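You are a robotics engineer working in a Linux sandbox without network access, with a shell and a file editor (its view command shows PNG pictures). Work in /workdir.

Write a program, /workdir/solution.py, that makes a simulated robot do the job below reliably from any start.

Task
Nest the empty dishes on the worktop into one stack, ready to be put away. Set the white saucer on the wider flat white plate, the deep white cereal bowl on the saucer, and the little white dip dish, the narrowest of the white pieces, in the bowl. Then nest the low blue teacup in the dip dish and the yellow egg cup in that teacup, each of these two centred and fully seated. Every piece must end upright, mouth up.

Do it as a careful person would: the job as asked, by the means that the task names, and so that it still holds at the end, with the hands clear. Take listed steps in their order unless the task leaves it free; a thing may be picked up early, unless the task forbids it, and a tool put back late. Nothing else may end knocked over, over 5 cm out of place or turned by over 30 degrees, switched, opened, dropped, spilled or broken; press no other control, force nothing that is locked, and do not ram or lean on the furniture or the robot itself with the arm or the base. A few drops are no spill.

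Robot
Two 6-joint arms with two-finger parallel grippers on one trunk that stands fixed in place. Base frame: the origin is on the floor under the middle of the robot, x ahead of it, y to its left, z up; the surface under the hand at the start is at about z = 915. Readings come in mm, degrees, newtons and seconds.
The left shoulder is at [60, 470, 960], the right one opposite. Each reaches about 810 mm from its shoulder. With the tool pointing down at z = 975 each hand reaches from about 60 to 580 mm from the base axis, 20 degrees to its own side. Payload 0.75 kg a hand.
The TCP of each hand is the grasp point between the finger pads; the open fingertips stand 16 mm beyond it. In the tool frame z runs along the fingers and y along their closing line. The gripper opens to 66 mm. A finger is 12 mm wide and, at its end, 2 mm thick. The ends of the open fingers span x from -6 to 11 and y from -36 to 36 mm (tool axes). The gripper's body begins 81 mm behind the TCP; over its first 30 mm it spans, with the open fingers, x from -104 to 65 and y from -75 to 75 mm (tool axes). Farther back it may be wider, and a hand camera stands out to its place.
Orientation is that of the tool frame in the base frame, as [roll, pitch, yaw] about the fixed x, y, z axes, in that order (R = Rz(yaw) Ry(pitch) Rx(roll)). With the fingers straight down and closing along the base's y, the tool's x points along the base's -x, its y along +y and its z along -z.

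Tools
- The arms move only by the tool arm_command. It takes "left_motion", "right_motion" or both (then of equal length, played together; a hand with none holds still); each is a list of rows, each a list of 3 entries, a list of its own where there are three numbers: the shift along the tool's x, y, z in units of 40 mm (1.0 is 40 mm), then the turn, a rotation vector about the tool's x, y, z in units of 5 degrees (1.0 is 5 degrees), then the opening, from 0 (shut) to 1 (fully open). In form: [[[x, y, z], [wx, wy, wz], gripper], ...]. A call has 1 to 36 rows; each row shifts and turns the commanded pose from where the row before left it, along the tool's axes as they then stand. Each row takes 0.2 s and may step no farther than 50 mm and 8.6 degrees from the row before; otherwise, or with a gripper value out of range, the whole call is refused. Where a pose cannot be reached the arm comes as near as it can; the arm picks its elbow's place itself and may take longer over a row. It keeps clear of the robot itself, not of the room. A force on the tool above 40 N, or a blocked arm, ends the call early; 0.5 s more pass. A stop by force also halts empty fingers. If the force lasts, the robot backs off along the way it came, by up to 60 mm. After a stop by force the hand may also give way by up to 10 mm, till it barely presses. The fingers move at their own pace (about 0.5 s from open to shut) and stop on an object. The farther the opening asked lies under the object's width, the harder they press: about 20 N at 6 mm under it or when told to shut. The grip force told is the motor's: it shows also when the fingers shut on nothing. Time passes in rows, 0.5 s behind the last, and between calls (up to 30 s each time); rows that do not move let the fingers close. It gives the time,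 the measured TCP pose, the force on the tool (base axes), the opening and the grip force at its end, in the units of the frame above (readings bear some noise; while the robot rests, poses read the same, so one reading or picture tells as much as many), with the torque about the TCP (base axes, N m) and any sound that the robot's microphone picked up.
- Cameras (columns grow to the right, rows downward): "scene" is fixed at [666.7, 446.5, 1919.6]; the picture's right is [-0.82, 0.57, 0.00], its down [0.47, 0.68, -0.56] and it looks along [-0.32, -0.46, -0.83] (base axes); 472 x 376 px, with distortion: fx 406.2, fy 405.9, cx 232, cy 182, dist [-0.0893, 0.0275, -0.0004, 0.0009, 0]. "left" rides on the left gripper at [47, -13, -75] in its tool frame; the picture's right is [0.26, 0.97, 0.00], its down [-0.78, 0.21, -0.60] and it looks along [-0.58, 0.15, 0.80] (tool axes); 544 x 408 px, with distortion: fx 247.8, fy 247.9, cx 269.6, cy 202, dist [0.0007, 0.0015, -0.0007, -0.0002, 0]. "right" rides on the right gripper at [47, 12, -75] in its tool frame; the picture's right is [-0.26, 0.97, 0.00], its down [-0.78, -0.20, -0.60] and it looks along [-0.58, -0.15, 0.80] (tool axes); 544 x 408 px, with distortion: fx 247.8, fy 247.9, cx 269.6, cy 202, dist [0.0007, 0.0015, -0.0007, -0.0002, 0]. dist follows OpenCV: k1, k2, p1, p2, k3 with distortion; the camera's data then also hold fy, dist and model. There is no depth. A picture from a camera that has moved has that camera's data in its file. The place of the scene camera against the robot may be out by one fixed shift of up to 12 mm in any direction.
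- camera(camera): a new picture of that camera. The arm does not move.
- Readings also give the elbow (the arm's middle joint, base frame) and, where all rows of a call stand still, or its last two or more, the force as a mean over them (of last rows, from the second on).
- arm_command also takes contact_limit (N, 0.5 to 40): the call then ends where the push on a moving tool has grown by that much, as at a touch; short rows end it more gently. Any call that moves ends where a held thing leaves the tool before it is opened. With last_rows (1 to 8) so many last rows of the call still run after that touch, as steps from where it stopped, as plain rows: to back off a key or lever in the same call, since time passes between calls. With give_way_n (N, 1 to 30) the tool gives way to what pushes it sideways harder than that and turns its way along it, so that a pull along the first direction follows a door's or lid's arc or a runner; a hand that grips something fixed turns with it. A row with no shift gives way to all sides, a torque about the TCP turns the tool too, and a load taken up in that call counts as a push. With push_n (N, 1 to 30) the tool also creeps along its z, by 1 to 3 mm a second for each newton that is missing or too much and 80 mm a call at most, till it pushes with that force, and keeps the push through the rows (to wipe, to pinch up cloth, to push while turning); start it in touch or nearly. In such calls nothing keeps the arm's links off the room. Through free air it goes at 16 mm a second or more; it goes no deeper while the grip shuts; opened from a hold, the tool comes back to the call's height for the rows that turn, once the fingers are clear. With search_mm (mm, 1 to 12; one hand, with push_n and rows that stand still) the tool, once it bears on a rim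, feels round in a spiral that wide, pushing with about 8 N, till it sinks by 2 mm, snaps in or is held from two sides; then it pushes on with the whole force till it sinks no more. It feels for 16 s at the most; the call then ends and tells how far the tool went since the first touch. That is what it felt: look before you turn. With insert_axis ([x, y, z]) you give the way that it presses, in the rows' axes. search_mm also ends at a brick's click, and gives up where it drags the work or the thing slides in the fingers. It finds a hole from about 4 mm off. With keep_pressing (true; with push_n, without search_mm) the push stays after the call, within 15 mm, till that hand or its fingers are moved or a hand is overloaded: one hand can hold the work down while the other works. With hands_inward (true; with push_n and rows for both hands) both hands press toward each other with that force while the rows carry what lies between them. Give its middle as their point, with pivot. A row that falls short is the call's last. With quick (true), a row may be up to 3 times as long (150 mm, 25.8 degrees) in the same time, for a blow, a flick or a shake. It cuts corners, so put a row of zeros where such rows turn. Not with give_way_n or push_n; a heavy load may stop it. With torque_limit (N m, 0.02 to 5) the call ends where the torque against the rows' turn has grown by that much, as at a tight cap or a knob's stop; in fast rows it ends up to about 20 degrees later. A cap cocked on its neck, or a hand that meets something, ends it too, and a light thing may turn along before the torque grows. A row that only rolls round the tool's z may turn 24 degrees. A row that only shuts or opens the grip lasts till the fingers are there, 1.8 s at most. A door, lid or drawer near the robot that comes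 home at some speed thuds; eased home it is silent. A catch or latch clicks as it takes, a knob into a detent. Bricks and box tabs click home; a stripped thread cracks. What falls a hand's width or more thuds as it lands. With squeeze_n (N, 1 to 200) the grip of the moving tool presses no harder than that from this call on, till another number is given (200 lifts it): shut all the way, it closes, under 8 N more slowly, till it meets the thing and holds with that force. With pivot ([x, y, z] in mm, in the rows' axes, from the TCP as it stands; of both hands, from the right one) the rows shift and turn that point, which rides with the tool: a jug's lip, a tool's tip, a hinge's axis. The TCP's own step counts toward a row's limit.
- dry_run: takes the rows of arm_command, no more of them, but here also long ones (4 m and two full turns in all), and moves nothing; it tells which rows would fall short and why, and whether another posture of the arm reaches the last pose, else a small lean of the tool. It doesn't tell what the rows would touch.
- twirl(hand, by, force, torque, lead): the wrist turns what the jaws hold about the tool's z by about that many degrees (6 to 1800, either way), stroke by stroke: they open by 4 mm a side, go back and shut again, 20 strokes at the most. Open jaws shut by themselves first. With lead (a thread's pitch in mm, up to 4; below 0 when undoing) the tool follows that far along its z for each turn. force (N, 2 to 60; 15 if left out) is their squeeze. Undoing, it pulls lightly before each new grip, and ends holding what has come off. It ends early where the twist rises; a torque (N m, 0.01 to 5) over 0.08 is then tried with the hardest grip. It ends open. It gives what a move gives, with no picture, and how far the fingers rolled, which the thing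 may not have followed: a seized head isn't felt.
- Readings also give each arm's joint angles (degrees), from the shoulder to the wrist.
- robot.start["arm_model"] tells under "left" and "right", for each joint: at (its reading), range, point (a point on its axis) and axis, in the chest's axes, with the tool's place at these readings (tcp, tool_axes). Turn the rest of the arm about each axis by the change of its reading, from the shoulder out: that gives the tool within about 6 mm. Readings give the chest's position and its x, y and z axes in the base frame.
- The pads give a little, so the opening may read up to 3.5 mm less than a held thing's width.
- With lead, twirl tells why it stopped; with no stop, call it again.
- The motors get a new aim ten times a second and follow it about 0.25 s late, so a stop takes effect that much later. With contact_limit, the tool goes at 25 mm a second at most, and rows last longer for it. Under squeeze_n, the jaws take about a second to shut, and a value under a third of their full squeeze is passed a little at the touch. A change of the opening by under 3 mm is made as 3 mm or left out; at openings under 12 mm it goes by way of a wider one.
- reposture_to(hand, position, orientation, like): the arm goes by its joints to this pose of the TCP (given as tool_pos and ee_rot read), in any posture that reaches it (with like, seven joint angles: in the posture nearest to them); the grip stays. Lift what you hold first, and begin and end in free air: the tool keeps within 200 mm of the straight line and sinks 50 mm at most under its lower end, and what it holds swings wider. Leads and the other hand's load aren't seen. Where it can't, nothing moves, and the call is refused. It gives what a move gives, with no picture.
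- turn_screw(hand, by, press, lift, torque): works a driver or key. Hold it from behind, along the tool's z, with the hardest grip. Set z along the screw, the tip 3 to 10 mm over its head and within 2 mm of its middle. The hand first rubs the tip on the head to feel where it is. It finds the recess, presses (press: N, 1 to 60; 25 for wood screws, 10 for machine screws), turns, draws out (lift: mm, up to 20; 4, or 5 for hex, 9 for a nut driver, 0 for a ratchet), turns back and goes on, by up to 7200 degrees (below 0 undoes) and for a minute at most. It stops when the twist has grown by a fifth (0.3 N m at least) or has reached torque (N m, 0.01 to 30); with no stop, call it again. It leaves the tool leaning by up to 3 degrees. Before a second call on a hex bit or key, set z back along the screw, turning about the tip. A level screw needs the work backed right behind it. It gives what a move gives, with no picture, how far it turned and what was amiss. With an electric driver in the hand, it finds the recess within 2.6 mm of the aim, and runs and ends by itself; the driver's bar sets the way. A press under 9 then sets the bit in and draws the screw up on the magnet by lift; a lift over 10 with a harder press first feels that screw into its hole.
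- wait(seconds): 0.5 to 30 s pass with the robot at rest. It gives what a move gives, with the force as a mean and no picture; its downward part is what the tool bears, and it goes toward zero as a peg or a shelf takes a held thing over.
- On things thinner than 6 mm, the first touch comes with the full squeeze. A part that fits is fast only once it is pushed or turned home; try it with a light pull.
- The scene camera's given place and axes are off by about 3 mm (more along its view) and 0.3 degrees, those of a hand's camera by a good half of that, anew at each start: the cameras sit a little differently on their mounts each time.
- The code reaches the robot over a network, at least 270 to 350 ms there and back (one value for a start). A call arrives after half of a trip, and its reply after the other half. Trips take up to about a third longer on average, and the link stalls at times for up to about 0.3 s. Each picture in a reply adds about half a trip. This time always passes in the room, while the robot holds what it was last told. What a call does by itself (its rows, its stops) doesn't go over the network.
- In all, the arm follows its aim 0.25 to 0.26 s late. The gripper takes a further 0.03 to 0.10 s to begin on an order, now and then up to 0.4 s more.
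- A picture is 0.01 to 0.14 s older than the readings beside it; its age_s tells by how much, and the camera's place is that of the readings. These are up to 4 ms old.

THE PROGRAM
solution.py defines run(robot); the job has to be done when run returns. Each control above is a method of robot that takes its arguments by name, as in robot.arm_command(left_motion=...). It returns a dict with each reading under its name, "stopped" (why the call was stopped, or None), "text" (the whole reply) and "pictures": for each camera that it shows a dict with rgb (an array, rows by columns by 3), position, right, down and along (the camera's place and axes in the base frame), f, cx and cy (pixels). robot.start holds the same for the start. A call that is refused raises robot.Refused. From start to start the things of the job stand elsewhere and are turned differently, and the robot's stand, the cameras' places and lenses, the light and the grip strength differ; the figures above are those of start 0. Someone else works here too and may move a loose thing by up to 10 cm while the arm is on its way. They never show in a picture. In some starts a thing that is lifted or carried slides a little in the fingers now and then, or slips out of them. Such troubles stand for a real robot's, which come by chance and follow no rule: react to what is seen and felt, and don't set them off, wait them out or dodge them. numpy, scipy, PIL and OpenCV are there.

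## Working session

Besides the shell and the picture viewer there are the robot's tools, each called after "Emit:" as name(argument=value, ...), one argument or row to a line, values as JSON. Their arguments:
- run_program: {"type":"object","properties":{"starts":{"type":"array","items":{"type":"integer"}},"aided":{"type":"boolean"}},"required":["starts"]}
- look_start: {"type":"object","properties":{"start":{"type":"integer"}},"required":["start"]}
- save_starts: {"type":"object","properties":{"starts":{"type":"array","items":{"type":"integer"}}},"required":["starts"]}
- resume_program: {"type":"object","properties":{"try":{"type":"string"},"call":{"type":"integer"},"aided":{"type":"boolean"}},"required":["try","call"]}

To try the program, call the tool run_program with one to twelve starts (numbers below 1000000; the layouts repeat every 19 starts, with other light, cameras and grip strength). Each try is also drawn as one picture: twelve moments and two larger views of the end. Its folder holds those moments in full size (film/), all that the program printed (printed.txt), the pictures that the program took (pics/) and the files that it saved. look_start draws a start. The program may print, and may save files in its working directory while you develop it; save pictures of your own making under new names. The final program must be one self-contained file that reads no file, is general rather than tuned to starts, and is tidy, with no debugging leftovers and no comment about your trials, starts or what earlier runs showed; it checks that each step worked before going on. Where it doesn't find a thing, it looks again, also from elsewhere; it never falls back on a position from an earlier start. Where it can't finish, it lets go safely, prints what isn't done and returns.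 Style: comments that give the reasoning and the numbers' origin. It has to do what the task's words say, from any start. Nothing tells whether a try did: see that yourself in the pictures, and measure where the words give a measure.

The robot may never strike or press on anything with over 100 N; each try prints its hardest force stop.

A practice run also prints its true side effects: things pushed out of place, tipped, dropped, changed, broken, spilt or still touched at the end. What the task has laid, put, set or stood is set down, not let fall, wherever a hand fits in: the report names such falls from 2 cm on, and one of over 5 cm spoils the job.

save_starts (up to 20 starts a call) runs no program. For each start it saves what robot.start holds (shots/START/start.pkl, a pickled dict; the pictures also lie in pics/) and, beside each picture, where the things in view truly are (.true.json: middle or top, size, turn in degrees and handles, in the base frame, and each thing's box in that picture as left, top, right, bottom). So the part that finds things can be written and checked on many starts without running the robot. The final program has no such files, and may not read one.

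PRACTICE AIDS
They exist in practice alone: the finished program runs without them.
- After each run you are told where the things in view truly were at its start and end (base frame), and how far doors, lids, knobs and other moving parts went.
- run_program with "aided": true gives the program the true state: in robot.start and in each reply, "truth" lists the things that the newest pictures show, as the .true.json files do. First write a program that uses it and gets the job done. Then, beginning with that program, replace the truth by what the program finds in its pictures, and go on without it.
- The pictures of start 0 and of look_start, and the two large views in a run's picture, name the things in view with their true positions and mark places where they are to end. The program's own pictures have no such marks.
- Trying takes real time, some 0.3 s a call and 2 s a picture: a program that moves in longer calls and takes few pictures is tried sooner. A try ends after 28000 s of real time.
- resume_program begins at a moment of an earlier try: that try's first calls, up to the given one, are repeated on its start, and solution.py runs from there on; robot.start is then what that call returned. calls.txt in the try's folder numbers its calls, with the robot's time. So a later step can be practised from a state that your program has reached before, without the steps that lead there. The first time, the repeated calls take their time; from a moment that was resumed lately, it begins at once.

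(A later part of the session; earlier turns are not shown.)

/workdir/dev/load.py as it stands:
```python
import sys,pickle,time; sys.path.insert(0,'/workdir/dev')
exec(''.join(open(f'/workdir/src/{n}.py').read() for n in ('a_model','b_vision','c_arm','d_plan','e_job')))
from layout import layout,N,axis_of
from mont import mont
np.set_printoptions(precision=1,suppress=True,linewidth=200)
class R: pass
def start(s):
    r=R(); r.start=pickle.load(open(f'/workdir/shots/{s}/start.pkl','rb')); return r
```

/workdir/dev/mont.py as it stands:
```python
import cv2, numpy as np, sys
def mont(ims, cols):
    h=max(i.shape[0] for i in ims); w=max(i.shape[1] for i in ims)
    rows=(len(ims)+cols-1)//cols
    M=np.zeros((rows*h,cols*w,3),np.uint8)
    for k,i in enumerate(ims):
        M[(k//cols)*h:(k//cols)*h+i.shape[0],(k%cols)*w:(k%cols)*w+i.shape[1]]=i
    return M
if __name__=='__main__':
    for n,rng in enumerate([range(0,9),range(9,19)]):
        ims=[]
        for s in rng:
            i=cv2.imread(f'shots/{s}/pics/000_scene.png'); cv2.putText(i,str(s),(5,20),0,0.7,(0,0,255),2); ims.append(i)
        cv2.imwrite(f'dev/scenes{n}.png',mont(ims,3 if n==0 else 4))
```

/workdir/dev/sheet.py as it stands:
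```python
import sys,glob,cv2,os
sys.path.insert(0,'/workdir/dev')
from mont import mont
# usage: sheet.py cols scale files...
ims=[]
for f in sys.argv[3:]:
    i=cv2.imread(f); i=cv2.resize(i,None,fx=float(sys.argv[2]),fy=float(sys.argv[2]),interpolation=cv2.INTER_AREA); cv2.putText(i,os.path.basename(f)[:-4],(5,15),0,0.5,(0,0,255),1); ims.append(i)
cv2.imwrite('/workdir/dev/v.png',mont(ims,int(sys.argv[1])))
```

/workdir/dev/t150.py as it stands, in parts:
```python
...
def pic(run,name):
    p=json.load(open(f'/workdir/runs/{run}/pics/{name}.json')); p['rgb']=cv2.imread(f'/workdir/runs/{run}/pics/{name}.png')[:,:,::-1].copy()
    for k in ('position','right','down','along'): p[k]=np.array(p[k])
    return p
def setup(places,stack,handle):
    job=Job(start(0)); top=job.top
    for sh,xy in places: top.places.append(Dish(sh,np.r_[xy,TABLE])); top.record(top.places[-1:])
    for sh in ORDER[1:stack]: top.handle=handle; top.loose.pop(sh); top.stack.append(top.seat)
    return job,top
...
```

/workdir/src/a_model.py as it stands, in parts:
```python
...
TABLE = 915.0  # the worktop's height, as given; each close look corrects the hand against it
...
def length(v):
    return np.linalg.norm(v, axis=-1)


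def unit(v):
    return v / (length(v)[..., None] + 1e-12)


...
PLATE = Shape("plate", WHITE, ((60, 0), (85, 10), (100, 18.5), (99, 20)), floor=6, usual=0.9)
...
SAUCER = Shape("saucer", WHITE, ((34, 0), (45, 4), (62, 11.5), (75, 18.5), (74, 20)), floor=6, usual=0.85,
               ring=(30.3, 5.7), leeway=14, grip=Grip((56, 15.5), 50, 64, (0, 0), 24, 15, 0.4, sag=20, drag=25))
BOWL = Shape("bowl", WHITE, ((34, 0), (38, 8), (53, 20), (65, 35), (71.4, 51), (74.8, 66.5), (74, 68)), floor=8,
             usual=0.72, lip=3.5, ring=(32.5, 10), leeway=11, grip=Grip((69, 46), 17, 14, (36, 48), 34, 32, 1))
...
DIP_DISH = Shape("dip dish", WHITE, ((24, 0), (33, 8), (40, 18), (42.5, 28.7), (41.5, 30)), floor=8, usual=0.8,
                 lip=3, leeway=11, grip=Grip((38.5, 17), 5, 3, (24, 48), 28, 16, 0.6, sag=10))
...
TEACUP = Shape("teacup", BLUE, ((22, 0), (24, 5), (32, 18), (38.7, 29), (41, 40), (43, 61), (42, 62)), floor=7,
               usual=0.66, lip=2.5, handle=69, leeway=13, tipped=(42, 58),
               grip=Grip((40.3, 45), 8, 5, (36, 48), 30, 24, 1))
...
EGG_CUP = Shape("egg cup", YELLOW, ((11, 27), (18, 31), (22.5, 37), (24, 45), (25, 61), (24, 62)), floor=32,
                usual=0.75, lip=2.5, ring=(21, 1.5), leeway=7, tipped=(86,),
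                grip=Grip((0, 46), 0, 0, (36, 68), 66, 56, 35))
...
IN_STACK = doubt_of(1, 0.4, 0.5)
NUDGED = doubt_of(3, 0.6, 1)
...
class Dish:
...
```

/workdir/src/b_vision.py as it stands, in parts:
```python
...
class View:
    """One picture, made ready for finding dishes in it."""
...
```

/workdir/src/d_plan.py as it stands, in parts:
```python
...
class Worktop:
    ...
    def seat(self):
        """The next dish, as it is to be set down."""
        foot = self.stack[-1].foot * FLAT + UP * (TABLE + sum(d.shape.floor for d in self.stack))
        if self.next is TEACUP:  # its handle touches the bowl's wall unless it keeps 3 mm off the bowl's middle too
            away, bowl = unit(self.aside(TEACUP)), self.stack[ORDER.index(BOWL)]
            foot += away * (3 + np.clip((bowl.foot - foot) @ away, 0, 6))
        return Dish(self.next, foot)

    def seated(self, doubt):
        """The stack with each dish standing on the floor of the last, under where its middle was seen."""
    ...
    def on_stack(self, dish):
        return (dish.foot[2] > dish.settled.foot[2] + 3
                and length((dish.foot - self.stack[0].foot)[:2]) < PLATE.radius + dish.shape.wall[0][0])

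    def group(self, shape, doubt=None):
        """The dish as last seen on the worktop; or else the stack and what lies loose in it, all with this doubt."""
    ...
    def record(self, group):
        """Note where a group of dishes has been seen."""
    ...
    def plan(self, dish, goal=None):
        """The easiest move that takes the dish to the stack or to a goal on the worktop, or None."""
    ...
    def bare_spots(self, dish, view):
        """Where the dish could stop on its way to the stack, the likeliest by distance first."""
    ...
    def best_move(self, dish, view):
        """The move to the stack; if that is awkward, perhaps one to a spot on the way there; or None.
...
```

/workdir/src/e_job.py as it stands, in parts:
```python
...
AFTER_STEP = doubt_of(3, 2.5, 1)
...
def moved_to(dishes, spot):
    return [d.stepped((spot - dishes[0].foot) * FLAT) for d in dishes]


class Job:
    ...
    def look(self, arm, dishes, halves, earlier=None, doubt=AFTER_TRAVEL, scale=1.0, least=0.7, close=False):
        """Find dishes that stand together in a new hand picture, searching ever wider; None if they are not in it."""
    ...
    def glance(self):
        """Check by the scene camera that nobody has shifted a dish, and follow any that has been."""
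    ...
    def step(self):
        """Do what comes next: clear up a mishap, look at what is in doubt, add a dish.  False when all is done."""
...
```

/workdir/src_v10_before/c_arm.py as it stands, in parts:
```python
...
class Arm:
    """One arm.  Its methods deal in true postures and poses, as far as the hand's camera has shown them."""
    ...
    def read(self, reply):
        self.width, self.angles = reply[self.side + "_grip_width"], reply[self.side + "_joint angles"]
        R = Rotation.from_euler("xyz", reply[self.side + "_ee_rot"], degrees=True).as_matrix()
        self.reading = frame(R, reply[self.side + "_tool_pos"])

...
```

View /workdir/runs/038_start164/film.png

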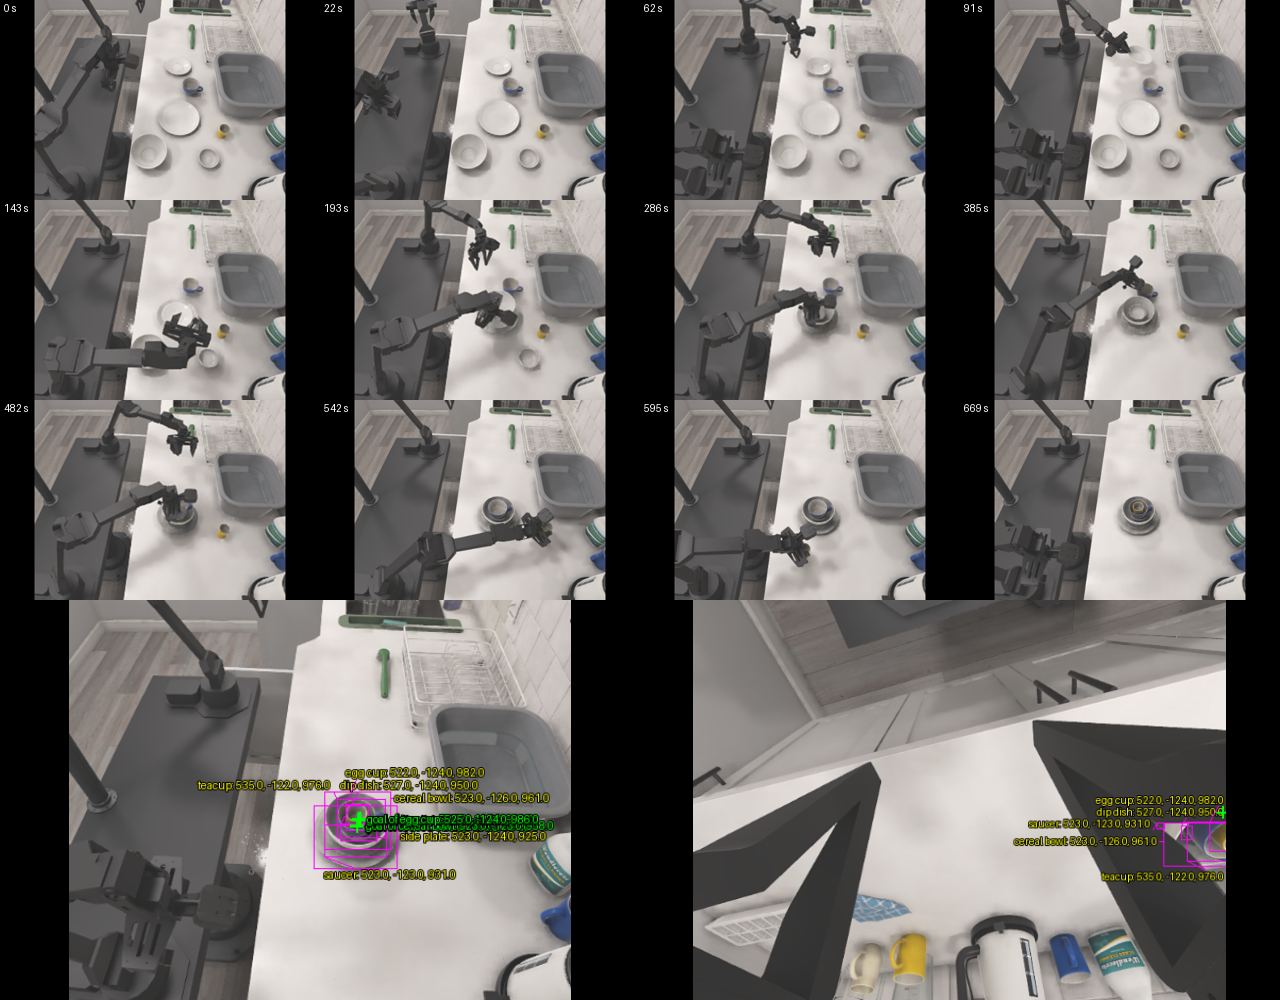

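View /workdir/runs/038_start165/film.png

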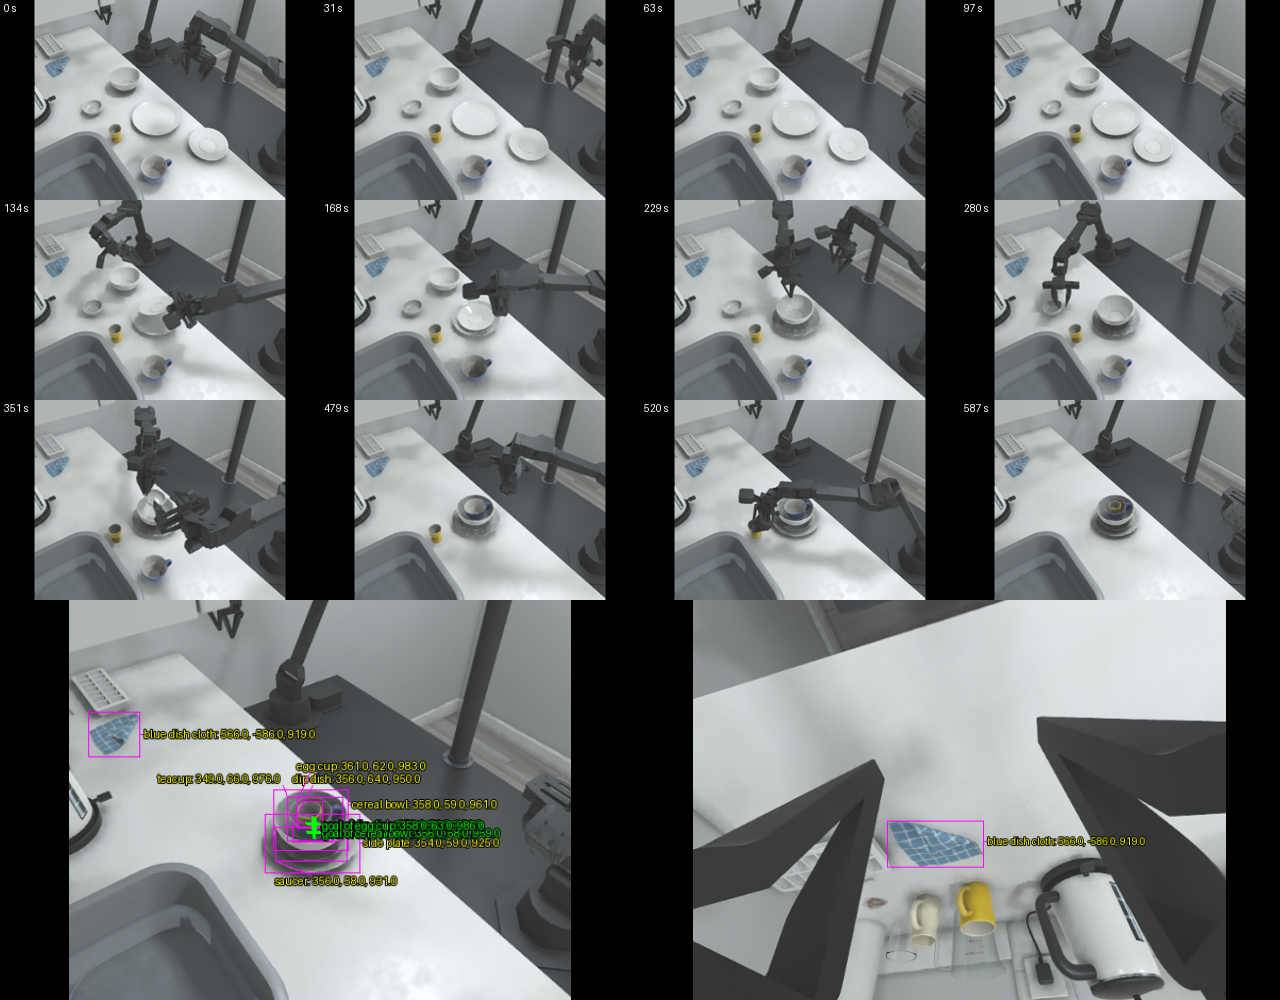

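Emit:
run_program(
  starts=[168,169,170,171,172,173,174,175,176,177,178,179],
)

```text
start 168: the program ran to its end; ended at 708 s after 312 calls; force stops 0; side effects: none; picture: runs/039_start168/film.png
truly, at the start (base frame, mm): saucer middle [396.0, 325.0, 925.0], turned 95.0 degrees; side plate middle [378.0, 28.0, 925.0], turned 94.0 degrees; cereal bowl middle [349.0, -231.0, 949.0], turned 70.0 degrees; dip dish middle [546.0, -284.0, 930.0], turned 152.0 degrees; teacup middle [589.0, 198.0, 946.0], turned 93.0 degrees; egg cup middle [720.0, -155.0, 946.0], turned -142.0 degrees
truly, at the end (base frame, mm): saucer middle [385.0, 41.0, 931.0], turned 61.0 degrees; side plate middle [383.0, 40.0, 925.0], turned 101.0 degrees; cereal bowl middle [386.0, 43.0, 961.0], turned 80.0 degrees; dip dish middle [390.0, 41.0, 950.0], turned -172.0 degrees; teacup middle [387.0, 49.0, 977.0], turned 104.0 degrees; egg cup middle [389.0, 36.0, 983.0], turned -151.0 degrees
truly, parts that move: kettle switch turns from 0 (shut) to 14 (open) degrees: 0 at the start, 0 to 0 on the way, 0 at the end; kettle lid turns from 0 (shut) to 82 (open) degrees: -0 at the start, -0 to -0 on the way, -0 at the end; spray bottle trigger turns from 0 (shut) to 20 (open) degrees: -0 at the start, -0 to -0 on the way, -0 at the end; top drawer slides from 0 (shut) to 575 (open) mm: 0 at the start, 0 to 0 on the way, 0 at the end; second drawer slides from 0 (shut) to 575 (open) mm: 0 at the start, 0 to 0 on the way, 0 at the end; left base cupboard door turns from 0 (shut) to 108 (open) degrees: 0 at the start, 0 to 0 on the way, 0 at the end
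Setback: the dip dish is not where it was
Setback: stopped in row 10 (right hand): the held thing left the tool; the commanded pose is now the measured one
All six dishes are nested.

start 169: the program ran to its end; ended at 714 s after 315 calls; force stops 0; side effects: none; picture: runs/039_start169/film.png
truly, at the start (base frame, mm): saucer middle [345.0, 342.0, 925.0], turned 4.0 degrees; side plate middle [463.0, 114.0, 925.0], turned -88.0 degrees; cereal bowl middle [368.0, -183.0, 949.0], turned -118.0 degrees; dip dish middle [549.0, -81.0, 930.0], turned 148.0 degrees; teacup middle [535.0, 297.0, 946.0], turned 106.0 degrees; egg cup middle [670.0, -63.0, 946.0], turned 165.0 degrees; blue dish cloth middle [616.0, -536.0, 919.0], its own corners [[634.0, -539.0, 917.0], [535.0, -605.0, 919.0], [681.0, -593.0, 916.0], [673.0, -448.0, 918.0]], 73% lying open
truly, at the end (base frame, mm): saucer middle [462.0, 113.0, 931.0], turned -25.0 degrees; side plate middle [462.0, 114.0, 925.0], turned -88.0 degrees; cereal bowl middle [462.0, 115.0, 961.0], turned -110.0 degrees; dip dish middle [459.0, 114.0, 950.0], turned 139.0 degrees; teacup middle [457.0, 121.0, 976.0], turned 109.0 degrees; egg cup middle [461.0, 110.0, 983.0], turned 176.0 degrees
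truly, parts that move: kettle switch turns from 0 (shut) to 14 (open) degrees: 0 at the start, 0 to 0 on the way, 0 at the end; kettle lid turns from 0 (shut) to 82 (open) degrees: -0 at the start, -0 to -0 on the way, -0 at the end; spray bottle trigger turns from 0 (shut) to 20 (open) degrees: -0 at the start, -0 to -0 on the way, -0 at the end; top drawer slides from 0 (shut) to 575 (open) mm: 0 at the start, 0 to 0 on the way, 0 at the end; left base cupboard door turns from 0 (shut) to 108 (open) degrees: 0 at the start, 0 to 0 on the way, 0 at the end
Setback: the saucer is not where it was
Setback: the bowl is not where it was
All six dishes are nested.

start 170: the program ran to its end; ended at 574 s after 232 calls; force stops 0; side effects: none; picture: runs/039_start170/film.png
truly, at the start (base frame, mm): saucer middle [287.0, 715.0, 925.0], turned 153.0 degrees; side plate middle [373.0, 362.0, 925.0], turned -107.0 degrees; cereal bowl middle [306.0, 68.0, 949.0], turned -52.0 degrees; dip dish middle [531.0, 85.0, 930.0], turned 100.0 degrees; teacup middle [521.0, 648.0, 946.0], turned 36.0 degrees; egg cup middle [634.0, 278.0, 946.0], turned 130.0 degrees; ice cube tray middle [540.0, -520.0, 931.0], turned -88.0 degrees; blue dish cloth middle [566.0, -286.0, 919.0], its own corners [[584.0, -289.0, 917.0], [485.0, -355.0, 919.0], [631.0, -343.0, 916.0], [623.0, -198.0, 918.0]], 73% lying open; teaspoon middle [655.0, -530.0, 922.0], turned -80.0 degrees
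truly, at the end (base frame, mm): saucer middle [373.0, 362.0, 931.0], turned 107.0 degrees; side plate middle [373.0, 362.0, 925.0], turned -107.0 degrees; cereal bowl middle [374.0, 364.0, 961.0], turned -28.0 degrees; dip dish middle [378.0, 363.0, 950.0], turned 118.0 degrees; teacup middle [387.0, 362.0, 977.0], turned 5.0 degrees; egg cup middle [374.0, 361.0, 983.0], turned 130.0 degrees; ice cube tray middle [540.0, -520.0, 931.0], turned -88.0 degrees; blue dish cloth middle [566.0, -286.0, 919.0], its own corners [[584.0, -289.0, 917.0], [485.0, -355.0, 919.0], [631.0, -343.0, 916.0], [623.0, -198.0, 918.0]], 73% lying open
truly, parts that move: kettle switch turns from 0 (shut) to 14 (open) degrees: 0 at the start, 0 to 0 on the way, 0 at the end; kettle lid turns from 0 (shut) to 82 (open) degrees: -0 at the start, -0 to -0 on the way, -0 at the end; spray bottle trigger turns from 0 (shut) to 20 (open) degrees: -0 at the start, -0 to -0 on the way, -0 at the end; top drawer slides from 0 (shut) to 575 (open) mm: 0 at the start, 0 to 0 on the way, 0 at the end; left base cupboard door turns from 0 (shut) to 108 (open) degrees: 0 at the start, 0 to 0 on the way, 0 at the end
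All six dishes are nested.

start 171: the program ran to its end; ended at 487 s after 221 calls; force stops 0; side effects: none; picture: runs/039_start171/film.png
truly, at the start (base frame, mm): saucer middle [435.0, 256.0, 925.0], turned 111.0 degrees; side plate middle [312.0, -138.0, 925.0], turned 7.0 degrees; cereal bowl middle [364.0, -496.0, 949.0], turned -12.0 degrees; dip dish middle [497.0, -333.0, 930.0], turned 86.0 degrees; teacup middle [485.0, 70.0, 946.0], turned -159.0 degrees; egg cup middle [666.0, -251.0, 946.0], turned -85.0 degrees; dish brush middle [530.0, 530.0, 935.0], turned 88.0 degrees
truly, at the end (base frame, mm): saucer middle [304.0, -134.0, 931.0], turned 68.0 degrees; side plate middle [307.0, -134.0, 925.0], turned 6.0 degrees; cereal bowl middle [302.0, -133.0, 961.0], turned 31.0 degrees; dip dish middle [301.0, -128.0, 950.0], turned 88.0 degrees; teacup middle [294.0, -124.0, 977.0], turned 149.0 degrees; egg cup middle [305.0, -130.0, 983.0], turned -67.0 degrees; dish brush middle [530.0, 530.0, 935.0], turned 88.0 degrees
truly, parts that move: kettle switch turns from 0 (shut) to 14 (open) degrees: 0 at the start, 0 to 0 on the way, 0 at the end; kettle lid turns from 0 (shut) to 82 (open) degrees: -0 at the start, -0 to -0 on the way, -0 at the end; spray bottle trigger turns from 0 (shut) to 20 (open) degrees: -0 at the start, -0 to -0 on the way, -0 at the end; second drawer slides from 0 (shut) to 575 (open) mm: 0 at the start, 0 to 0 on the way, 0 at the end
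All six dishes are nested.

start 172: the program ran to its end; ended at 672 s after 272 calls; force stops 0; side effects: none; picture: runs/039_start172/film.png
truly, at the start (base frame, mm): saucer middle [345.0, 379.0, 925.0], turned 3.0 degrees; side plate middle [321.0, 39.0, 925.0], turned -5.0 degrees; cereal bowl middle [409.0, -341.0, 949.0], turned 22.0 degrees; dip dish middle [490.0, -172.0, 930.0], turned -104.0 degrees; teacup middle [501.0, 328.0, 946.0], turned -73.0 degrees; egg cup middle [664.0, -84.0, 946.0], turned -176.0 degrees; blue dish cloth middle [566.0, -636.0, 919.0], its own corners [[584.0, -639.0, 917.0], [485.0, -705.0, 919.0], [631.0, -693.0, 916.0], [623.0, -548.0, 918.0]], 73% lying open; kettle switch middle [678.0, -344.0, 953.0], turned to 0.0 degrees (shut 0.0, open 14.0)
truly, at the end (base frame, mm): saucer middle [325.0, 55.0, 931.0], turned -14.0 degrees; side plate middle [321.0, 53.0, 925.0], turned -2.0 degrees; cereal bowl middle [326.0, 57.0, 961.0], turned 69.0 degrees; dip dish middle [327.0, 59.0, 950.0], turned -73.0 degrees; teacup middle [330.0, 52.0, 976.0], turned -73.0 degrees; egg cup middle [327.0, 64.0, 982.0], turned 170.0 degrees; blue dish cloth middle [566.0, -636.0, 919.0], its own corners [[584.0, -639.0, 917.0], [485.0, -705.0, 919.0], [631.0, -693.0, 916.0], [623.0, -548.0, 918.0]], 73% lying open
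truly, parts that move: kettle switch turns from 0 (shut) to 14 (open) degrees: 0 at the start, 0 to 0 on the way, 0 at the end; kettle lid turns from 0 (shut) to 82 (open) degrees: -0 at the start, -0 to -0 on the way, -0 at the end; spray bottle trigger turns from 0 (shut) to 20 (open) degrees: -0 at the start, -0 to -0 on the way, -0 at the end; top drawer slides from 0 (shut) to 575 (open) mm: 0 at the start, 0 to 0 on the way, 0 at the end; second drawer slides from 0 (shut) to 575 (open) mm: 0 at the start, 0 to 0 on the way, 0 at the end; left base cupboard door turns from 0 (shut) to 108 (open) degrees: 0 at the start, 0 to 0 on the way, 0 at the end
All six dishes are nested.

start 173: the program ran to its end; ended at 654 s after 271 calls; force stops 0; side effects: none; picture: runs/039_start173/film.png
truly, at the start (base frame, mm): saucer middle [315.0, 353.0, 925.0], turned 67.0 degrees; side plate middle [408.0, -22.0, 925.0], turned 173.0 degrees; cereal bowl middle [386.0, -251.0, 949.0], turned 170.0 degrees; dip dish middle [577.0, -387.0, 930.0], turned -128.0 degrees; teacup middle [427.0, 163.0, 946.0], turned -161.0 degrees; egg cup middle [674.0, -140.0, 946.0], turned 126.0 degrees
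truly, at the end (base frame, mm): saucer middle [400.0, -28.0, 931.0], turned 3.0 degrees; side plate middle [407.0, -22.0, 925.0], turned 172.0 degrees; cereal bowl middle [401.0, -28.0, 961.0], turned 170.0 degrees; dip dish middle [401.0, -24.0, 950.0], turned -74.0 degrees; teacup middle [394.0, -21.0, 976.0], turned 157.0 degrees; egg cup middle [406.0, -26.0, 982.0], turned 116.0 degrees; dish brush middle [530.0, 630.0, 935.0], turned 88.0 degrees
truly, parts that move: top drawer slides from 0 (shut) to 575 (open) mm: 0 at the start, 0 to 0 on the way, 0 at the end; kettle switch turns from 0 (shut) to 14 (open) degrees: 0 at the start, 0 to 0 on the way, 0 at the end; kettle lid turns from 0 (shut) to 82 (open) degrees: -0 at the start, -0 to -0 on the way, -0 at the end; spray bottle trigger turns from 0 (shut) to 20 (open) degrees: -0 at the start, -0 to -0 on the way, -0 at the end; second drawer slides from 0 (shut) to 575 (open) mm: 0 at the start, 0 to 0 on the way, 0 at the end
All six dishes are nested.

start 174: the program ran to its end; ended at 601 s after 275 calls; force stops 0; side effects: none; picture: runs/039_start174/film.png
truly, at the start (base frame, mm): saucer middle [472.0, 218.0, 925.0], turned -97.0 degrees; side plate middle [470.0, 11.0, 925.0], turned -174.0 degrees; cereal bowl middle [401.0, -270.0, 949.0], turned 176.0 degrees; dip dish middle [598.0, -242.0, 930.0], turned 121.0 degrees; teacup middle [582.0, 373.0, 946.0], turned -176.0 degrees; egg cup middle [727.0, -163.0, 946.0], turned -116.0 degrees
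truly, at the end (base frame, mm): saucer middle [471.0, 13.0, 931.0], turned -108.0 degrees; side plate middle [470.0, 12.0, 925.0], turned -173.0 degrees; cereal bowl middle [473.0, 12.0, 961.0], turned -179.0 degrees; dip dish middle [473.0, 15.0, 950.0], turned 142.0 degrees; teacup middle [466.0, 19.0, 977.0], turned 153.0 degrees; egg cup middle [477.0, 13.0, 983.0], turned -83.0 degrees
truly, parts that move: kettle switch turns from 0 (shut) to 14 (open) degrees: 0 at the start, 0 to 0 on the way, 0 at the end; kettle lid turns from 0 (shut) to 82 (open) degrees: -0 at the start, -0 to -0 on the way, -0 at the end; spray bottle trigger turns from 0 (shut) to 20 (open) degrees: -0 at the start, -0 to -0 on the way, -0 at the end
Setback: the dip dish is not where it was
All six dishes are nested.

start 175: the program ran to its end; ended at 257 s after 105 calls; force stops 0; side effects: none; picture: runs/039_start175/film.png
truly, at the start (base frame, mm): saucer middle [402.0, 337.0, 925.0], turned -142.0 degrees; side plate middle [449.0, 23.0, 925.0], turned -158.0 degrees; cereal bowl middle [402.0, -330.0, 949.0], turned -113.0 degrees; dip dish middle [669.0, -256.0, 930.0], turned -94.0 degrees; teacup middle [590.0, 300.0, 946.0], turned 63.0 degrees; egg cup middle [695.0, -107.0, 946.0], turned 121.0 degrees
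truly, at the end (base frame, mm): saucer middle [454.0, 33.0, 931.0], turned -180.0 degrees; side plate middle [452.0, 30.0, 925.0], turned -153.0 degrees; cereal bowl middle [455.0, 33.0, 961.0], turned -120.0 degrees; dip dish middle [669.0, -256.0, 930.0], turned -94.0 degrees; teacup middle [590.0, 300.0, 946.0], turned 63.0 degrees; egg cup middle [695.0, -107.0, 946.0], turned 121.0 degrees
truly, parts that move: kettle switch turns from 0 (shut) to 14 (open) degrees: 0 at the start, 0 to 0 on the way, 0 at the end; kettle lid turns from 0 (shut) to 82 (open) degrees: -0 at the start, -0 to -0 on the way, -0 at the end; spray bottle trigger turns from 0 (shut) to 20 (open) degrees: -0 at the start, -0 to -0 on the way, -0 at the end; top drawer slides from 0 (shut) to 575 (open) mm: 0 at the start, 0 to 0 on the way, 0 at the end; second drawer slides from 0 (shut) to 575 (open) mm: 0 at the start, 0 to 0 on the way, 0 at the end; left base cupboard door turns from 0 (shut) to 108 (open) degrees: 0 at the start, 0 to 0 on the way, 0 at the end
Stopped: no arm can bring the dip dish to the stack.
Not in the stack: dip dish, teacup, egg cup

start 176: the program ran to its end; ended at 634 s after 278 calls; force stops 0; side effects: none; picture: runs/039_start176/film.png
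truly, at the start (base frame, mm): saucer middle [286.0, 313.0, 925.0], turned -177.0 degrees; side plate middle [304.0, 105.0, 925.0], turned -90.0 degrees; cereal bowl middle [363.0, -138.0, 949.0], turned -15.0 degrees; dip dish middle [564.0, -50.0, 930.0], turned -72.0 degrees; teacup middle [508.0, 207.0, 946.0], turned -31.0 degrees; egg cup middle [661.0, -106.0, 946.0], turned 19.0 degrees
truly, at the end (base frame, mm): saucer middle [305.0, 108.0, 931.0], turned -175.0 degrees; side plate middle [304.0, 107.0, 925.0], turned -90.0 degrees; cereal bowl middle [304.0, 109.0, 961.0], turned -13.0 degrees; dip dish middle [307.0, 106.0, 950.0], turned -79.0 degrees; teacup middle [315.0, 103.0, 976.0], turned -29.0 degrees; egg cup middle [303.0, 109.0, 983.0], turned 18.0 degrees; blue dish cloth middle [566.0, -586.0, 919.0], its own corners [[584.0, -589.0, 917.0], [485.0, -655.0, 919.0], [631.0, -643.0, 916.0], [623.0, -498.0, 918.0]], 73% lying open
truly, parts that move: kettle lid turns from 0 (shut) to 82 (open) degrees: -0 at the start, -0 to -0 on the way, -0 at the end; kettle switch turns from 0 (shut) to 14 (open) degrees: 0 at the start, 0 to 0 on the way, 0 at the end; spray bottle trigger turns from 0 (shut) to 20 (open) degrees: -0 at the start, -0 to -0 on the way, -0 at the end; left base cupboard door turns from 0 (shut) to 108 (open) degrees: 0 at the start, 0 to 0 on the way, 0 at the end
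All six dishes are nested.

start 177: the program ran to its end; ended at 643 s after 279 calls; force stops 0; side effects: none; picture: runs/039_start177/film.png
truly, at the start (base frame, mm): saucer middle [338.0, 231.0, 925.0], turned -4.0 degrees; side plate middle [407.0, -8.0, 925.0], turned 136.0 degrees; cereal bowl middle [377.0, -322.0, 949.0], turned 137.0 degrees; dip dish middle [541.0, -315.0, 930.0], turned 92.0 degrees; teacup middle [515.0, 276.0, 946.0], turned 0.0 degrees; egg cup middle [685.0, -81.0, 946.0], turned -153.0 degrees
truly, at the end (base frame, mm): saucer middle [409.0, -8.0, 931.0], turned 29.0 degrees; side plate middle [408.0, -9.0, 925.0], turned 135.0 degrees; cereal bowl middle [413.0, -6.0, 961.0], turned 140.0 degrees; dip dish middle [413.0, -4.0, 950.0], turned 147.0 degrees; teacup middle [419.0, -8.0, 976.0], turned -33.0 degrees; egg cup middle [408.0, -1.0, 982.0], turned -167.0 degrees
truly, parts that move: kettle switch turns from 0 (shut) to 14 (open) degrees: 0 at the start, 0 to 0 on the way, 0 at the end; kettle lid turns from 0 (shut) to 82 (open) degrees: -0 at the start, -0 to -0 on the way, -0 at the end; spray bottle trigger turns from 0 (shut) to 20 (open) degrees: -0 at the start, -0 to -0 on the way, -0 at the end; left base cupboard door turns from 0 (shut) to 108 (open) degrees: 0 at the start, 0 to 0 on the way, 0 at the end
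Setback: the saucer has slid in the fingers
All six dishes are nested.

start 178: the program ran to its end; ended at 671 s after 305 calls; force stops 0; side effects: none; picture: runs/039_start178/film.png
truly, at the start (base frame, mm): saucer middle [489.0, 351.0, 925.0], turned 82.0 degrees; side plate middle [416.0, -102.0, 925.0], turned -92.0 degrees; cereal bowl middle [391.0, -316.0, 949.0], turned 74.0 degrees; dip dish middle [560.0, -372.0, 930.0], turned -13.0 degrees; teacup middle [566.0, 187.0, 946.0], turned -31.0 degrees; egg cup middle [687.0, -178.0, 946.0], turned -19.0 degrees
truly, at the end (base frame, mm): saucer middle [415.0, -99.0, 931.0], turned 43.0 degrees; side plate middle [416.0, -102.0, 925.0], turned -92.0 degrees; cereal bowl middle [421.0, -102.0, 961.0], turned 79.0 degrees; dip dish middle [425.0, -105.0, 950.0], turned 9.0 degrees; teacup middle [430.0, -111.0, 976.0], turned -41.0 degrees; egg cup middle [421.0, -104.0, 983.0], turned -37.0 degrees
truly, parts that move: kettle switch turns from 0 (shut) to 14 (open) degrees: 0 at the start, 0 to 0 on the way, 0 at the end; kettle lid turns from 0 (shut) to 82 (open) degrees: -0 at the start, -0 to -0 on the way, -0 at the end; left base cupboard door turns from 0 (shut) to 108 (open) degrees: 0 at the start, 0 to 0 on the way, 0 at the end; spray bottle trigger turns from 0 (shut) to 20 (open) degrees: -0 at the start, -0 to -0 on the way, -0 at the end
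Setback: the teacup is not where it was
All six dishes are nested.

start 179: the program ran to its end; ended at 609 s after 269 calls; force stops 0; side effects: none; picture: runs/039_start179/film.png
truly, at the start (base frame, mm): saucer middle [381.0, 340.0, 925.0], turned -98.0 degrees; side plate middle [480.0, -80.0, 925.0], turned -90.0 degrees; cereal bowl middle [373.0, -407.0, 949.0], turned -83.0 degrees; dip dish middle [624.0, -369.0, 930.0], turned 88.0 degrees; teacup middle [585.0, 110.0, 946.0], turned -84.0 degrees; egg cup middle [541.0, -224.0, 946.0], turned -1.0 degrees; dish brush middle [580.0, 580.0, 935.0], turned 88.0 degrees
truly, at the end (base frame, mm): saucer middle [479.0, -74.0, 931.0], turned -107.0 degrees; side plate middle [478.0, -75.0, 925.0], turned -88.0 degrees; cereal bowl middle [480.0, -78.0, 961.0], turned -50.0 degrees; dip dish middle [478.0, -74.0, 950.0], turned 135.0 degrees; teacup middle [474.0, -81.0, 976.0], turned -124.0 degrees; egg cup middle [481.0, -71.0, 982.0], turned 1.0 degrees; dish brush middle [580.0, 580.0, 935.0], turned 88.0 degrees
truly, parts that move: top drawer slides from 0 (shut) to 575 (open) mm: 0 at the start, 0 to 0 on the way, 0 at the end; kettle switch turns from 0 (shut) to 14 (open) degrees: 0 at the start, 0 to 0 on the way, 0 at the end; kettle lid turns from 0 (shut) to 82 (open) degrees: -0 at the start, -0 to -0 on the way, -0 at the end; second drawer slides from 0 (shut) to 575 (open) mm: 0 at the start, 0 to 0 on the way, 0 at the end; spray bottle trigger turns from 0 (shut) to 20 (open) degrees: -0 at the start, -0 to -0 on the way, -0 at the end
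Setback: the bowl is not where it was
All six dishes are nested.
```

```bash
cd /workdir/dev && P=../runs/039_start175/pics; ls $P | grep png | tr '\n' ' '; F=$(ls $P/*.png | sed -n '5,12p'); L=$(ls $P/*scene.png | tail -1); python3 sheet.py 3 0.85 $F $L
cat > t175.py <<'EOF'
from t150 import *
import glob,os
last=os.path.basename(sorted(glob.glob('/workdir/runs/039_start175/pics/*_scene.png'))[-1])[:-4]
view=View(pic('039_start175',last))
for off in (0,20,35,50,65):
    xy=np.array([669,-256.])+off*unit(np.array([609,214.]))
    job,top=setup([(PLATE,(452,30)),(SAUCER,(402,337)),(BOWL,(402,-330)),(DIP_DISH,xy),(TEACUP,(584,288)),(EGG_CUP,(695,-107))],3,63)
    d=top.loose[DIP_DISH]; t0=time.time(); sp=top.bare_spots(d,view)
    m=top.best_move(d,view); print(off,xy,len(sp),np.array(sp)[:4,:2].tolist(),m and (round(m.cost,1),m.hold.arm.side,m.hold.pitch,m.goal and m.goal.foot),round(time.time()-t0),flush=True)
EOF
timeout 200 python3 t175.py
```

```text
000_left.png 000_right.png 000_scene.png 009_scene.png 014_scene.png 019_right.png 024_left.png 029_right.png 032_right.png 036_left.png 039_left.png 041_scene.png 044_left.png 046_left.png 055_left.png 056_scene.png 062_right.png 064_right.png 067_right.png 069_right.png 079_left.png 083_right.png 086_scene.png 088_right.png 090_right.png 097_right.png 098_scene.png 103_left.png 106_left.png 110_left.png 114_left.png 119_left.png 127_left.png 131_right.png 133_scene.png 0 [ 669. -256.] 143 [[495.0, -370.0], [445.0, -245.0], [470.0, -295.0], [395.0, -170.0]] (np.float64(6.1), 'right', -24, None) 0
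20 [ 687.9 -249.4] 150 [[495.0, -370.0], [445.0, -245.0], [470.0, -295.0], [395.0, -170.0]] (np.float64(13.7), 'right', -36, array([ 470., -320.,  915.])) 3
35 [ 702.  -244.4] 148 [[495.0, -370.0], [445.0, -245.0], [470.0, -295.0], [395.0, -170.0]] (np.float64(13.8), 'right', -48, array([ 470., -320.,  915.])) 3
50 [ 716.2 -239.4] 137 [[495.0, -370.0], [445.0, -245.0], [470.0, -295.0], [395.0, -170.0]] (np.float64(14.2), 'right', -48, array([ 470., -320.,  915.])) 2
65 [ 730.3 -234.5] 138 [[495.0, -370.0], [445.0, -245.0], [470.0, -295.0], [395.0, -170.0]] (np.float64(15.2), 'right', -48, array([ 470., -320.,  915.])) 2
```

View /workdir/dev/v.png

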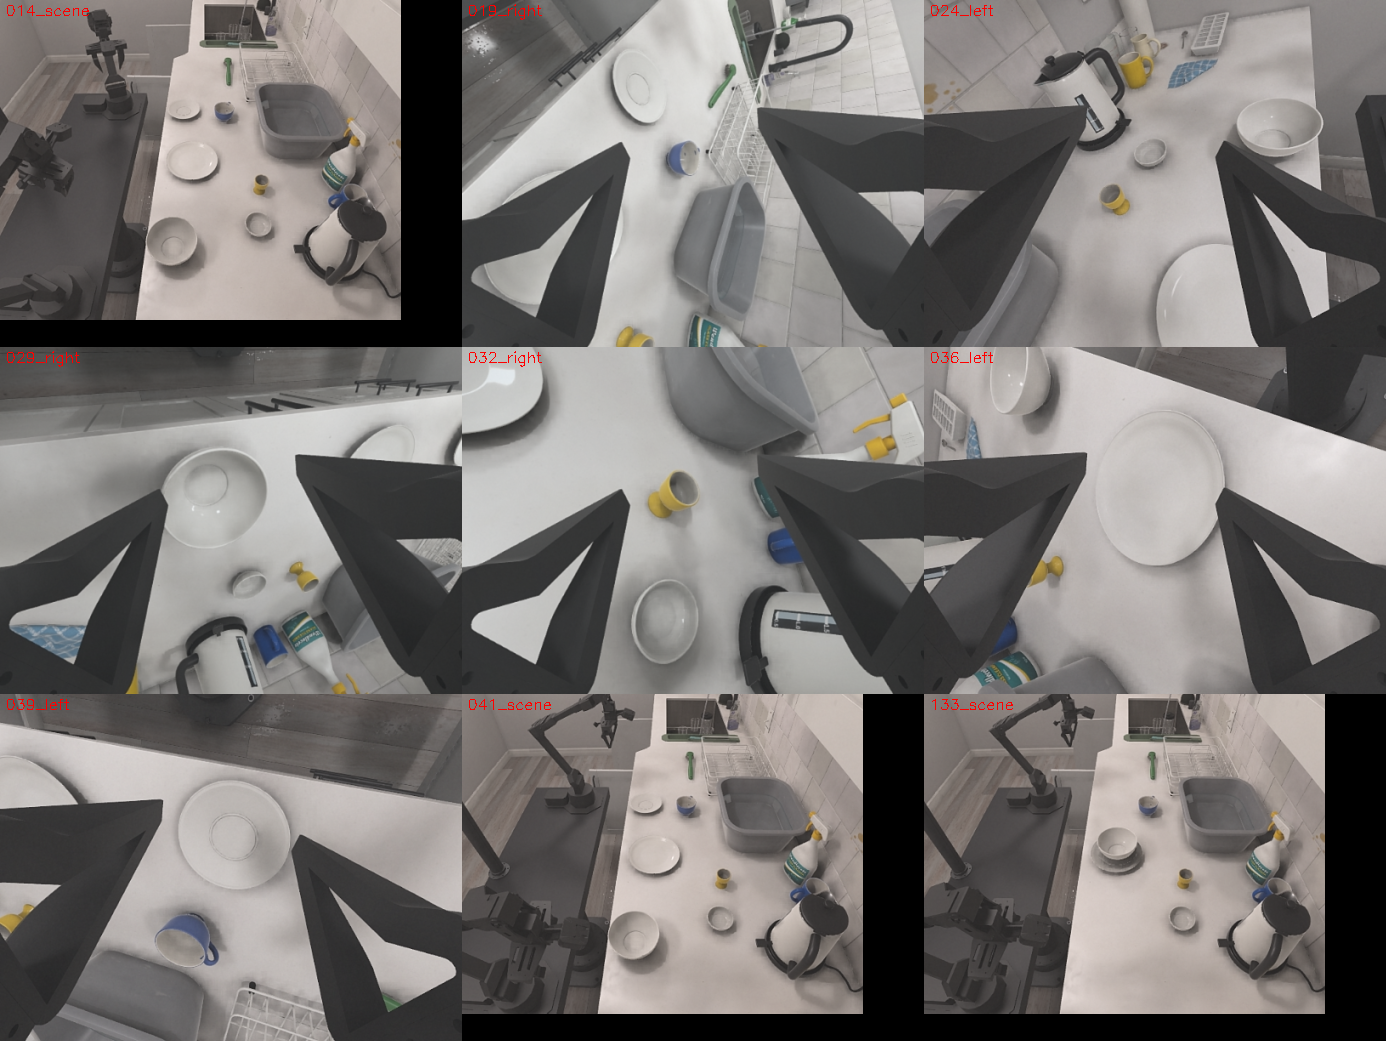

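Emit:
save_starts(
  starts=[175],
)

```text
shots/175: start.pkl, pics/000_scene.true.json, pics/000_right.true.json, pics/000_left.true.json
```

```bash
cd /workdir/dev && cat > t175b.py <<'EOF'
from t150 import *
import glob,os
run='039_start175'
names=[os.path.basename(f)[:-4] for f in sorted(glob.glob(f'/workdir/runs/{run}/pics/*.png'))][3:]
r=start(175)
def camera(camera):
    n=names.pop(0); print('   pic',n,'asked',camera); return {'pictures':{camera:pic(run,n)}}
r.camera=camera
Job.travel=lambda *a:None; Job.park=lambda *a:None; Arm.follow=lambda *a:None
def examine(self,dishes,arms,distance,earlier=None,halves=(40,140),tries=1,least=0.7):
    arm=self.arms['right' in names[0]]; return self.look(arm,dishes,halves,earlier,least=least)
Job.examine=examine
job=Job(r); top=job.top
def show(): print({d.shape.name:(np.rint(d.foot).tolist(),round(d.match,2)) for d in (*top.stack,*top.loose.values())})
job.step(); show()
while job.unsure: print(job.unsure[0].name); job.step(); show(); print([a.offsets for a in job.arms])
for sh in (SAUCER,BOWL): top.loose.pop(sh); top.stack.append(top.seat)
names[:]=names[-1:]; view=job.glance(); show(); print(job.unsure)
d=top.loose[DIP_DISH]; sp=top.bare_spots(d,view); print(len(sp),np.array(sp)[:4].tolist(), top.on_stack(d), d.tilt)
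m=top.best_move(d,view); print(m and (round(m.cost,1),m.hold.arm.side,m.hold.pitch,m.goal and m.goal.foot))
EOF
timeout 250 python3 t175b.py
```

```text
   pic 009_scene asked scene
   pic 014_scene asked scene
{'plate': ([453.0, 29.0, 915.0], np.float64(0.85)), 'saucer': ([406.0, 344.0, 915.0], np.float64(0.71)), 'bowl': ([405.0, -326.0, 915.0], np.float64(0.98)), 'dip dish': ([673.0, -251.0, 915.0], np.float64(0.94)), 'teacup': ([591.0, 292.0, 915.0], np.float64(1.01)), 'egg cup': ([702.0, -102.0, 915.0], np.float64(0.94))}
teacup
   pic 019_right asked right
{'plate': ([453.0, 29.0, 915.0], np.float64(0.85)), 'saucer': ([406.0, 344.0, 915.0], np.float64(0.71)), 'bowl': ([405.0, -326.0, 915.0], np.float64(0.98)), 'dip dish': ([673.0, -251.0, 915.0], np.float64(0.94)), 'teacup': ([589.0, 292.0, 915.0], np.float64(0.95)), 'egg cup': ([702.0, -102.0, 915.0], np.float64(0.94))}
[array([0., 0., 0., 0., 0., 0.]), array([ 0.6, -0.4, -0.6,  0.5, -0.7, -0.4])]
dip dish
   pic 024_left asked left
{'plate': ([453.0, 29.0, 915.0], np.float64(0.85)), 'saucer': ([406.0, 344.0, 915.0], np.float64(0.71)), 'bowl': ([405.0, -326.0, 915.0], np.float64(0.98)), 'dip dish': ([674.0, -253.0, 915.0], np.float64(1.0)), 'teacup': ([589.0, 292.0, 915.0], np.float64(0.95)), 'egg cup': ([702.0, -102.0, 915.0], np.float64(0.94))}
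[array([-0.1, -0.1, -0. , -0.4, -0.2, -0. ]), array([ 0.6, -0.4, -0.6,  0.5, -0.7, -0.4])]
bowl
   pic 029_right asked right
{'plate': ([453.0, 29.0, 915.0], np.float64(0.85)), 'saucer': ([406.0, 344.0, 915.0], np.float64(0.71)), 'bowl': ([404.0, -327.0, 915.0], np.float64(1.14)), 'dip dish': ([674.0, -253.0, 915.0], np.float64(1.0)), 'teacup': ([589.0, 292.0, 915.0], np.float64(0.95)), 'egg cup': ([702.0, -102.0, 915.0], np.float64(0.94))}
[array([-0.1, -0.1, -0. , -0.4, -0.2, -0. ]), array([ 0. , -0.2, -0.5,  3.3, -0.4, -2.1])]
egg cup
   pic 032_right asked right
{'plate': ([453.0, 29.0, 915.0], np.float64(0.85)), 'saucer': ([406.0, 344.0, 915.0], np.float64(0.71)), 'bowl': ([404.0, -327.0, 915.0], np.float64(1.14)), 'dip dish': ([674.0, -253.0, 915.0], np.float64(1.0)), 'teacup': ([589.0, 292.0, 915.0], np.float64(0.95)), 'egg cup': ([702.0, -94.0, 915.0], np.float64(1.06))}
[array([-0.1, -0.1, -0. , -0.4, -0.2, -0. ]), array([-1. , -0.8, -0.5,  3.6, -0.6, -2.1])]
plate
   pic 036_left asked left
{'plate': ([451.0, 26.0, 915.0], np.float64(0.96)), 'saucer': ([406.0, 344.0, 915.0], np.float64(0.71)), 'bowl': ([404.0, -327.0, 915.0], np.float64(1.14)), 'dip dish': ([674.0, -253.0, 915.0], np.float64(1.0)), 'teacup': ([589.0, 292.0, 915.0], np.float64(0.95)), 'egg cup': ([702.0, -94.0, 915.0], np.float64(1.06))}
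[array([ 1.4, -0.4, -0.3, -1.7,  0.9, -2.2]), array([-1. , -0.8, -0.5,  3.6, -0.6, -2.1])]
saucer
   pic 039_left asked left
{'plate': ([451.0, 26.0, 915.0], np.float64(0.96)), 'saucer': ([400.0, 342.0, 915.0], np.float64(1.13)), 'bowl': ([404.0, -327.0, 915.0], np.float64(1.14)), 'dip dish': ([674.0, -253.0, 915.0], np.float64(1.0)), 'teacup': ([589.0, 292.0, 915.0], np.float64(0.95)), 'egg cup': ([702.0, -94.0, 915.0], np.float64(1.06))}
[array([ 1.5, -0.3, -0.3, -1.5,  0.7, -2.2]), array([-1. , -0.8, -0.5,  3.6, -0.6, -2.1])]
   pic 133_scene asked scene
{'plate': ([451.0, 26.0, 915.0], np.float64(0.96)), 'saucer': ([451.0, 26.0, 921.0], 0), 'bowl': ([451.0, 26.0, 927.0], 0), 'dip dish': ([674.0, -253.0, 915.0], np.float64(1.0)), 'teacup': ([589.0, 292.0, 915.0], np.float64(0.95)), 'egg cup': ([702.0, -94.0, 915.0], np.float64(1.06))}
[]
147 [[495.0, -370.0, 915.0], [395.0, -170.0, 915.0], [445.0, -245.0, 915.0], [470.0, -295.0, 915.0]] False 0.0013232720888953183
(np.float64(13.0), 'right', -36, array([ 470., -320.,  915.]))
```

```bash
cd /workdir/dev && cat > t175c.py <<'EOF'
src=open('t175b.py').read().split("for sh in (SAUCER,BOWL)")[0].replace("print('   pic',n,'asked',camera); ","").replace("def show(): print","def show(): pass\ndef show2(): print").replace("print(job.unsure[0].name); ","").replace("; print([a.offsets for a in job.arms])","")
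exec(src)
L,Rr=job.arms
def look(n,dishes,**k):
    names[:]=[n]; f=job.look(job.arms['right' in n],dishes,(40,),least=0.4,**k)
    print(n,f and [(d.shape.name,np.rint(d.foot[:2]).tolist(),round(float(d.match),2)) for d in f.dishes],flush=True)
    if f: top.record(f.dishes)
look('044_left',top.group(SAUCER)); look('046_left',top.group(SAUCER),doubt=AFTER_STEP,scale=.6)
for n in ('062_right','064_right'): look(n,top.seated(IN_STACK))
top.loose.pop(SAUCER); top.stack.append(top.seat)
for n in ('079_left','083_right'): look(n,top.seated(NUDGED))
look('088_right',top.group(BOWL)); look('090_right',top.group(BOWL),doubt=AFTER_STEP,scale=.6)
for n in ('103_left','106_left'): look(n,top.seated(IN_STACK))
top.loose.pop(BOWL); top.stack.append(top.seat)
for n in ('127_left','131_right'): look(n,top.seated(NUDGED))
view=View(pic(run,'133_scene')); d=top.loose[DIP_DISH]
base=list(top.stack); print('seat',top.seat.foot,length((top.seat.foot-Rr.shoulder)[:2]))
for xy in ((452,30),(456,36),(460,42),(465,50)):
    top.stack=moved_to(base,np.r_[xy,TABLE]); m=top.plan(Dish(DIP_DISH,np.array([470,-320,TABLE])))
    print(xy,top.seat.foot,round(length((top.seat.foot-Rr.shoulder)[:2])),m and (round(m.cost,1),m.hold.arm.side,m.hold.pitch))
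EOF
timeout 250 python3 t175c.py
```

```text
044_left [('saucer', [404.0, 334.0], 0.98)]
046_left [('saucer', [405.0, 333.0], 0.87)]
062_right [('plate', [450.0, 26.0], 0.68)]
064_right [('plate', [456.0, 28.0], 0.71)]
079_left [('plate', [455.0, 31.0], 0.88), ('saucer', [459.0, 34.0], 1.11)]
083_right [('plate', [456.0, 39.0], 0.92), ('saucer', [458.0, 42.0], 1.12)]
088_right [('bowl', [408.0, -324.0], 1.09)]
090_right [('bowl', [409.0, -324.0], 0.85)]
103_left [('plate', [456.0, 32.0], 0.64), ('saucer', [459.0, 35.0], 0.84)]
106_left [('plate', [461.0, 32.0], 0.54), ('saucer', [464.0, 35.0], 0.71)]
127_left [('plate', [457.0, 32.0], 0.91), ('saucer', [460.0, 35.0], 1.14), ('bowl', [460.0, 35.0], 1.2)]
131_right [('plate', [457.0, 36.0], 0.96), ('saucer', [460.0, 39.0], 1.17), ('bowl', [461.0, 38.0], 1.07)]
seat [460.5  37.8 935. ] 646.6156431747255
(452, 30) [455.2  32.2 935. ] 639 (np.float64(3.2), 'right', -24)
(456, 36) [459.2  38.2 935. ] 646 None
(460, 42) [463.2  44.2 935. ] 653 None
(465, 50) [468.2  52.2 935. ] 663 None
```

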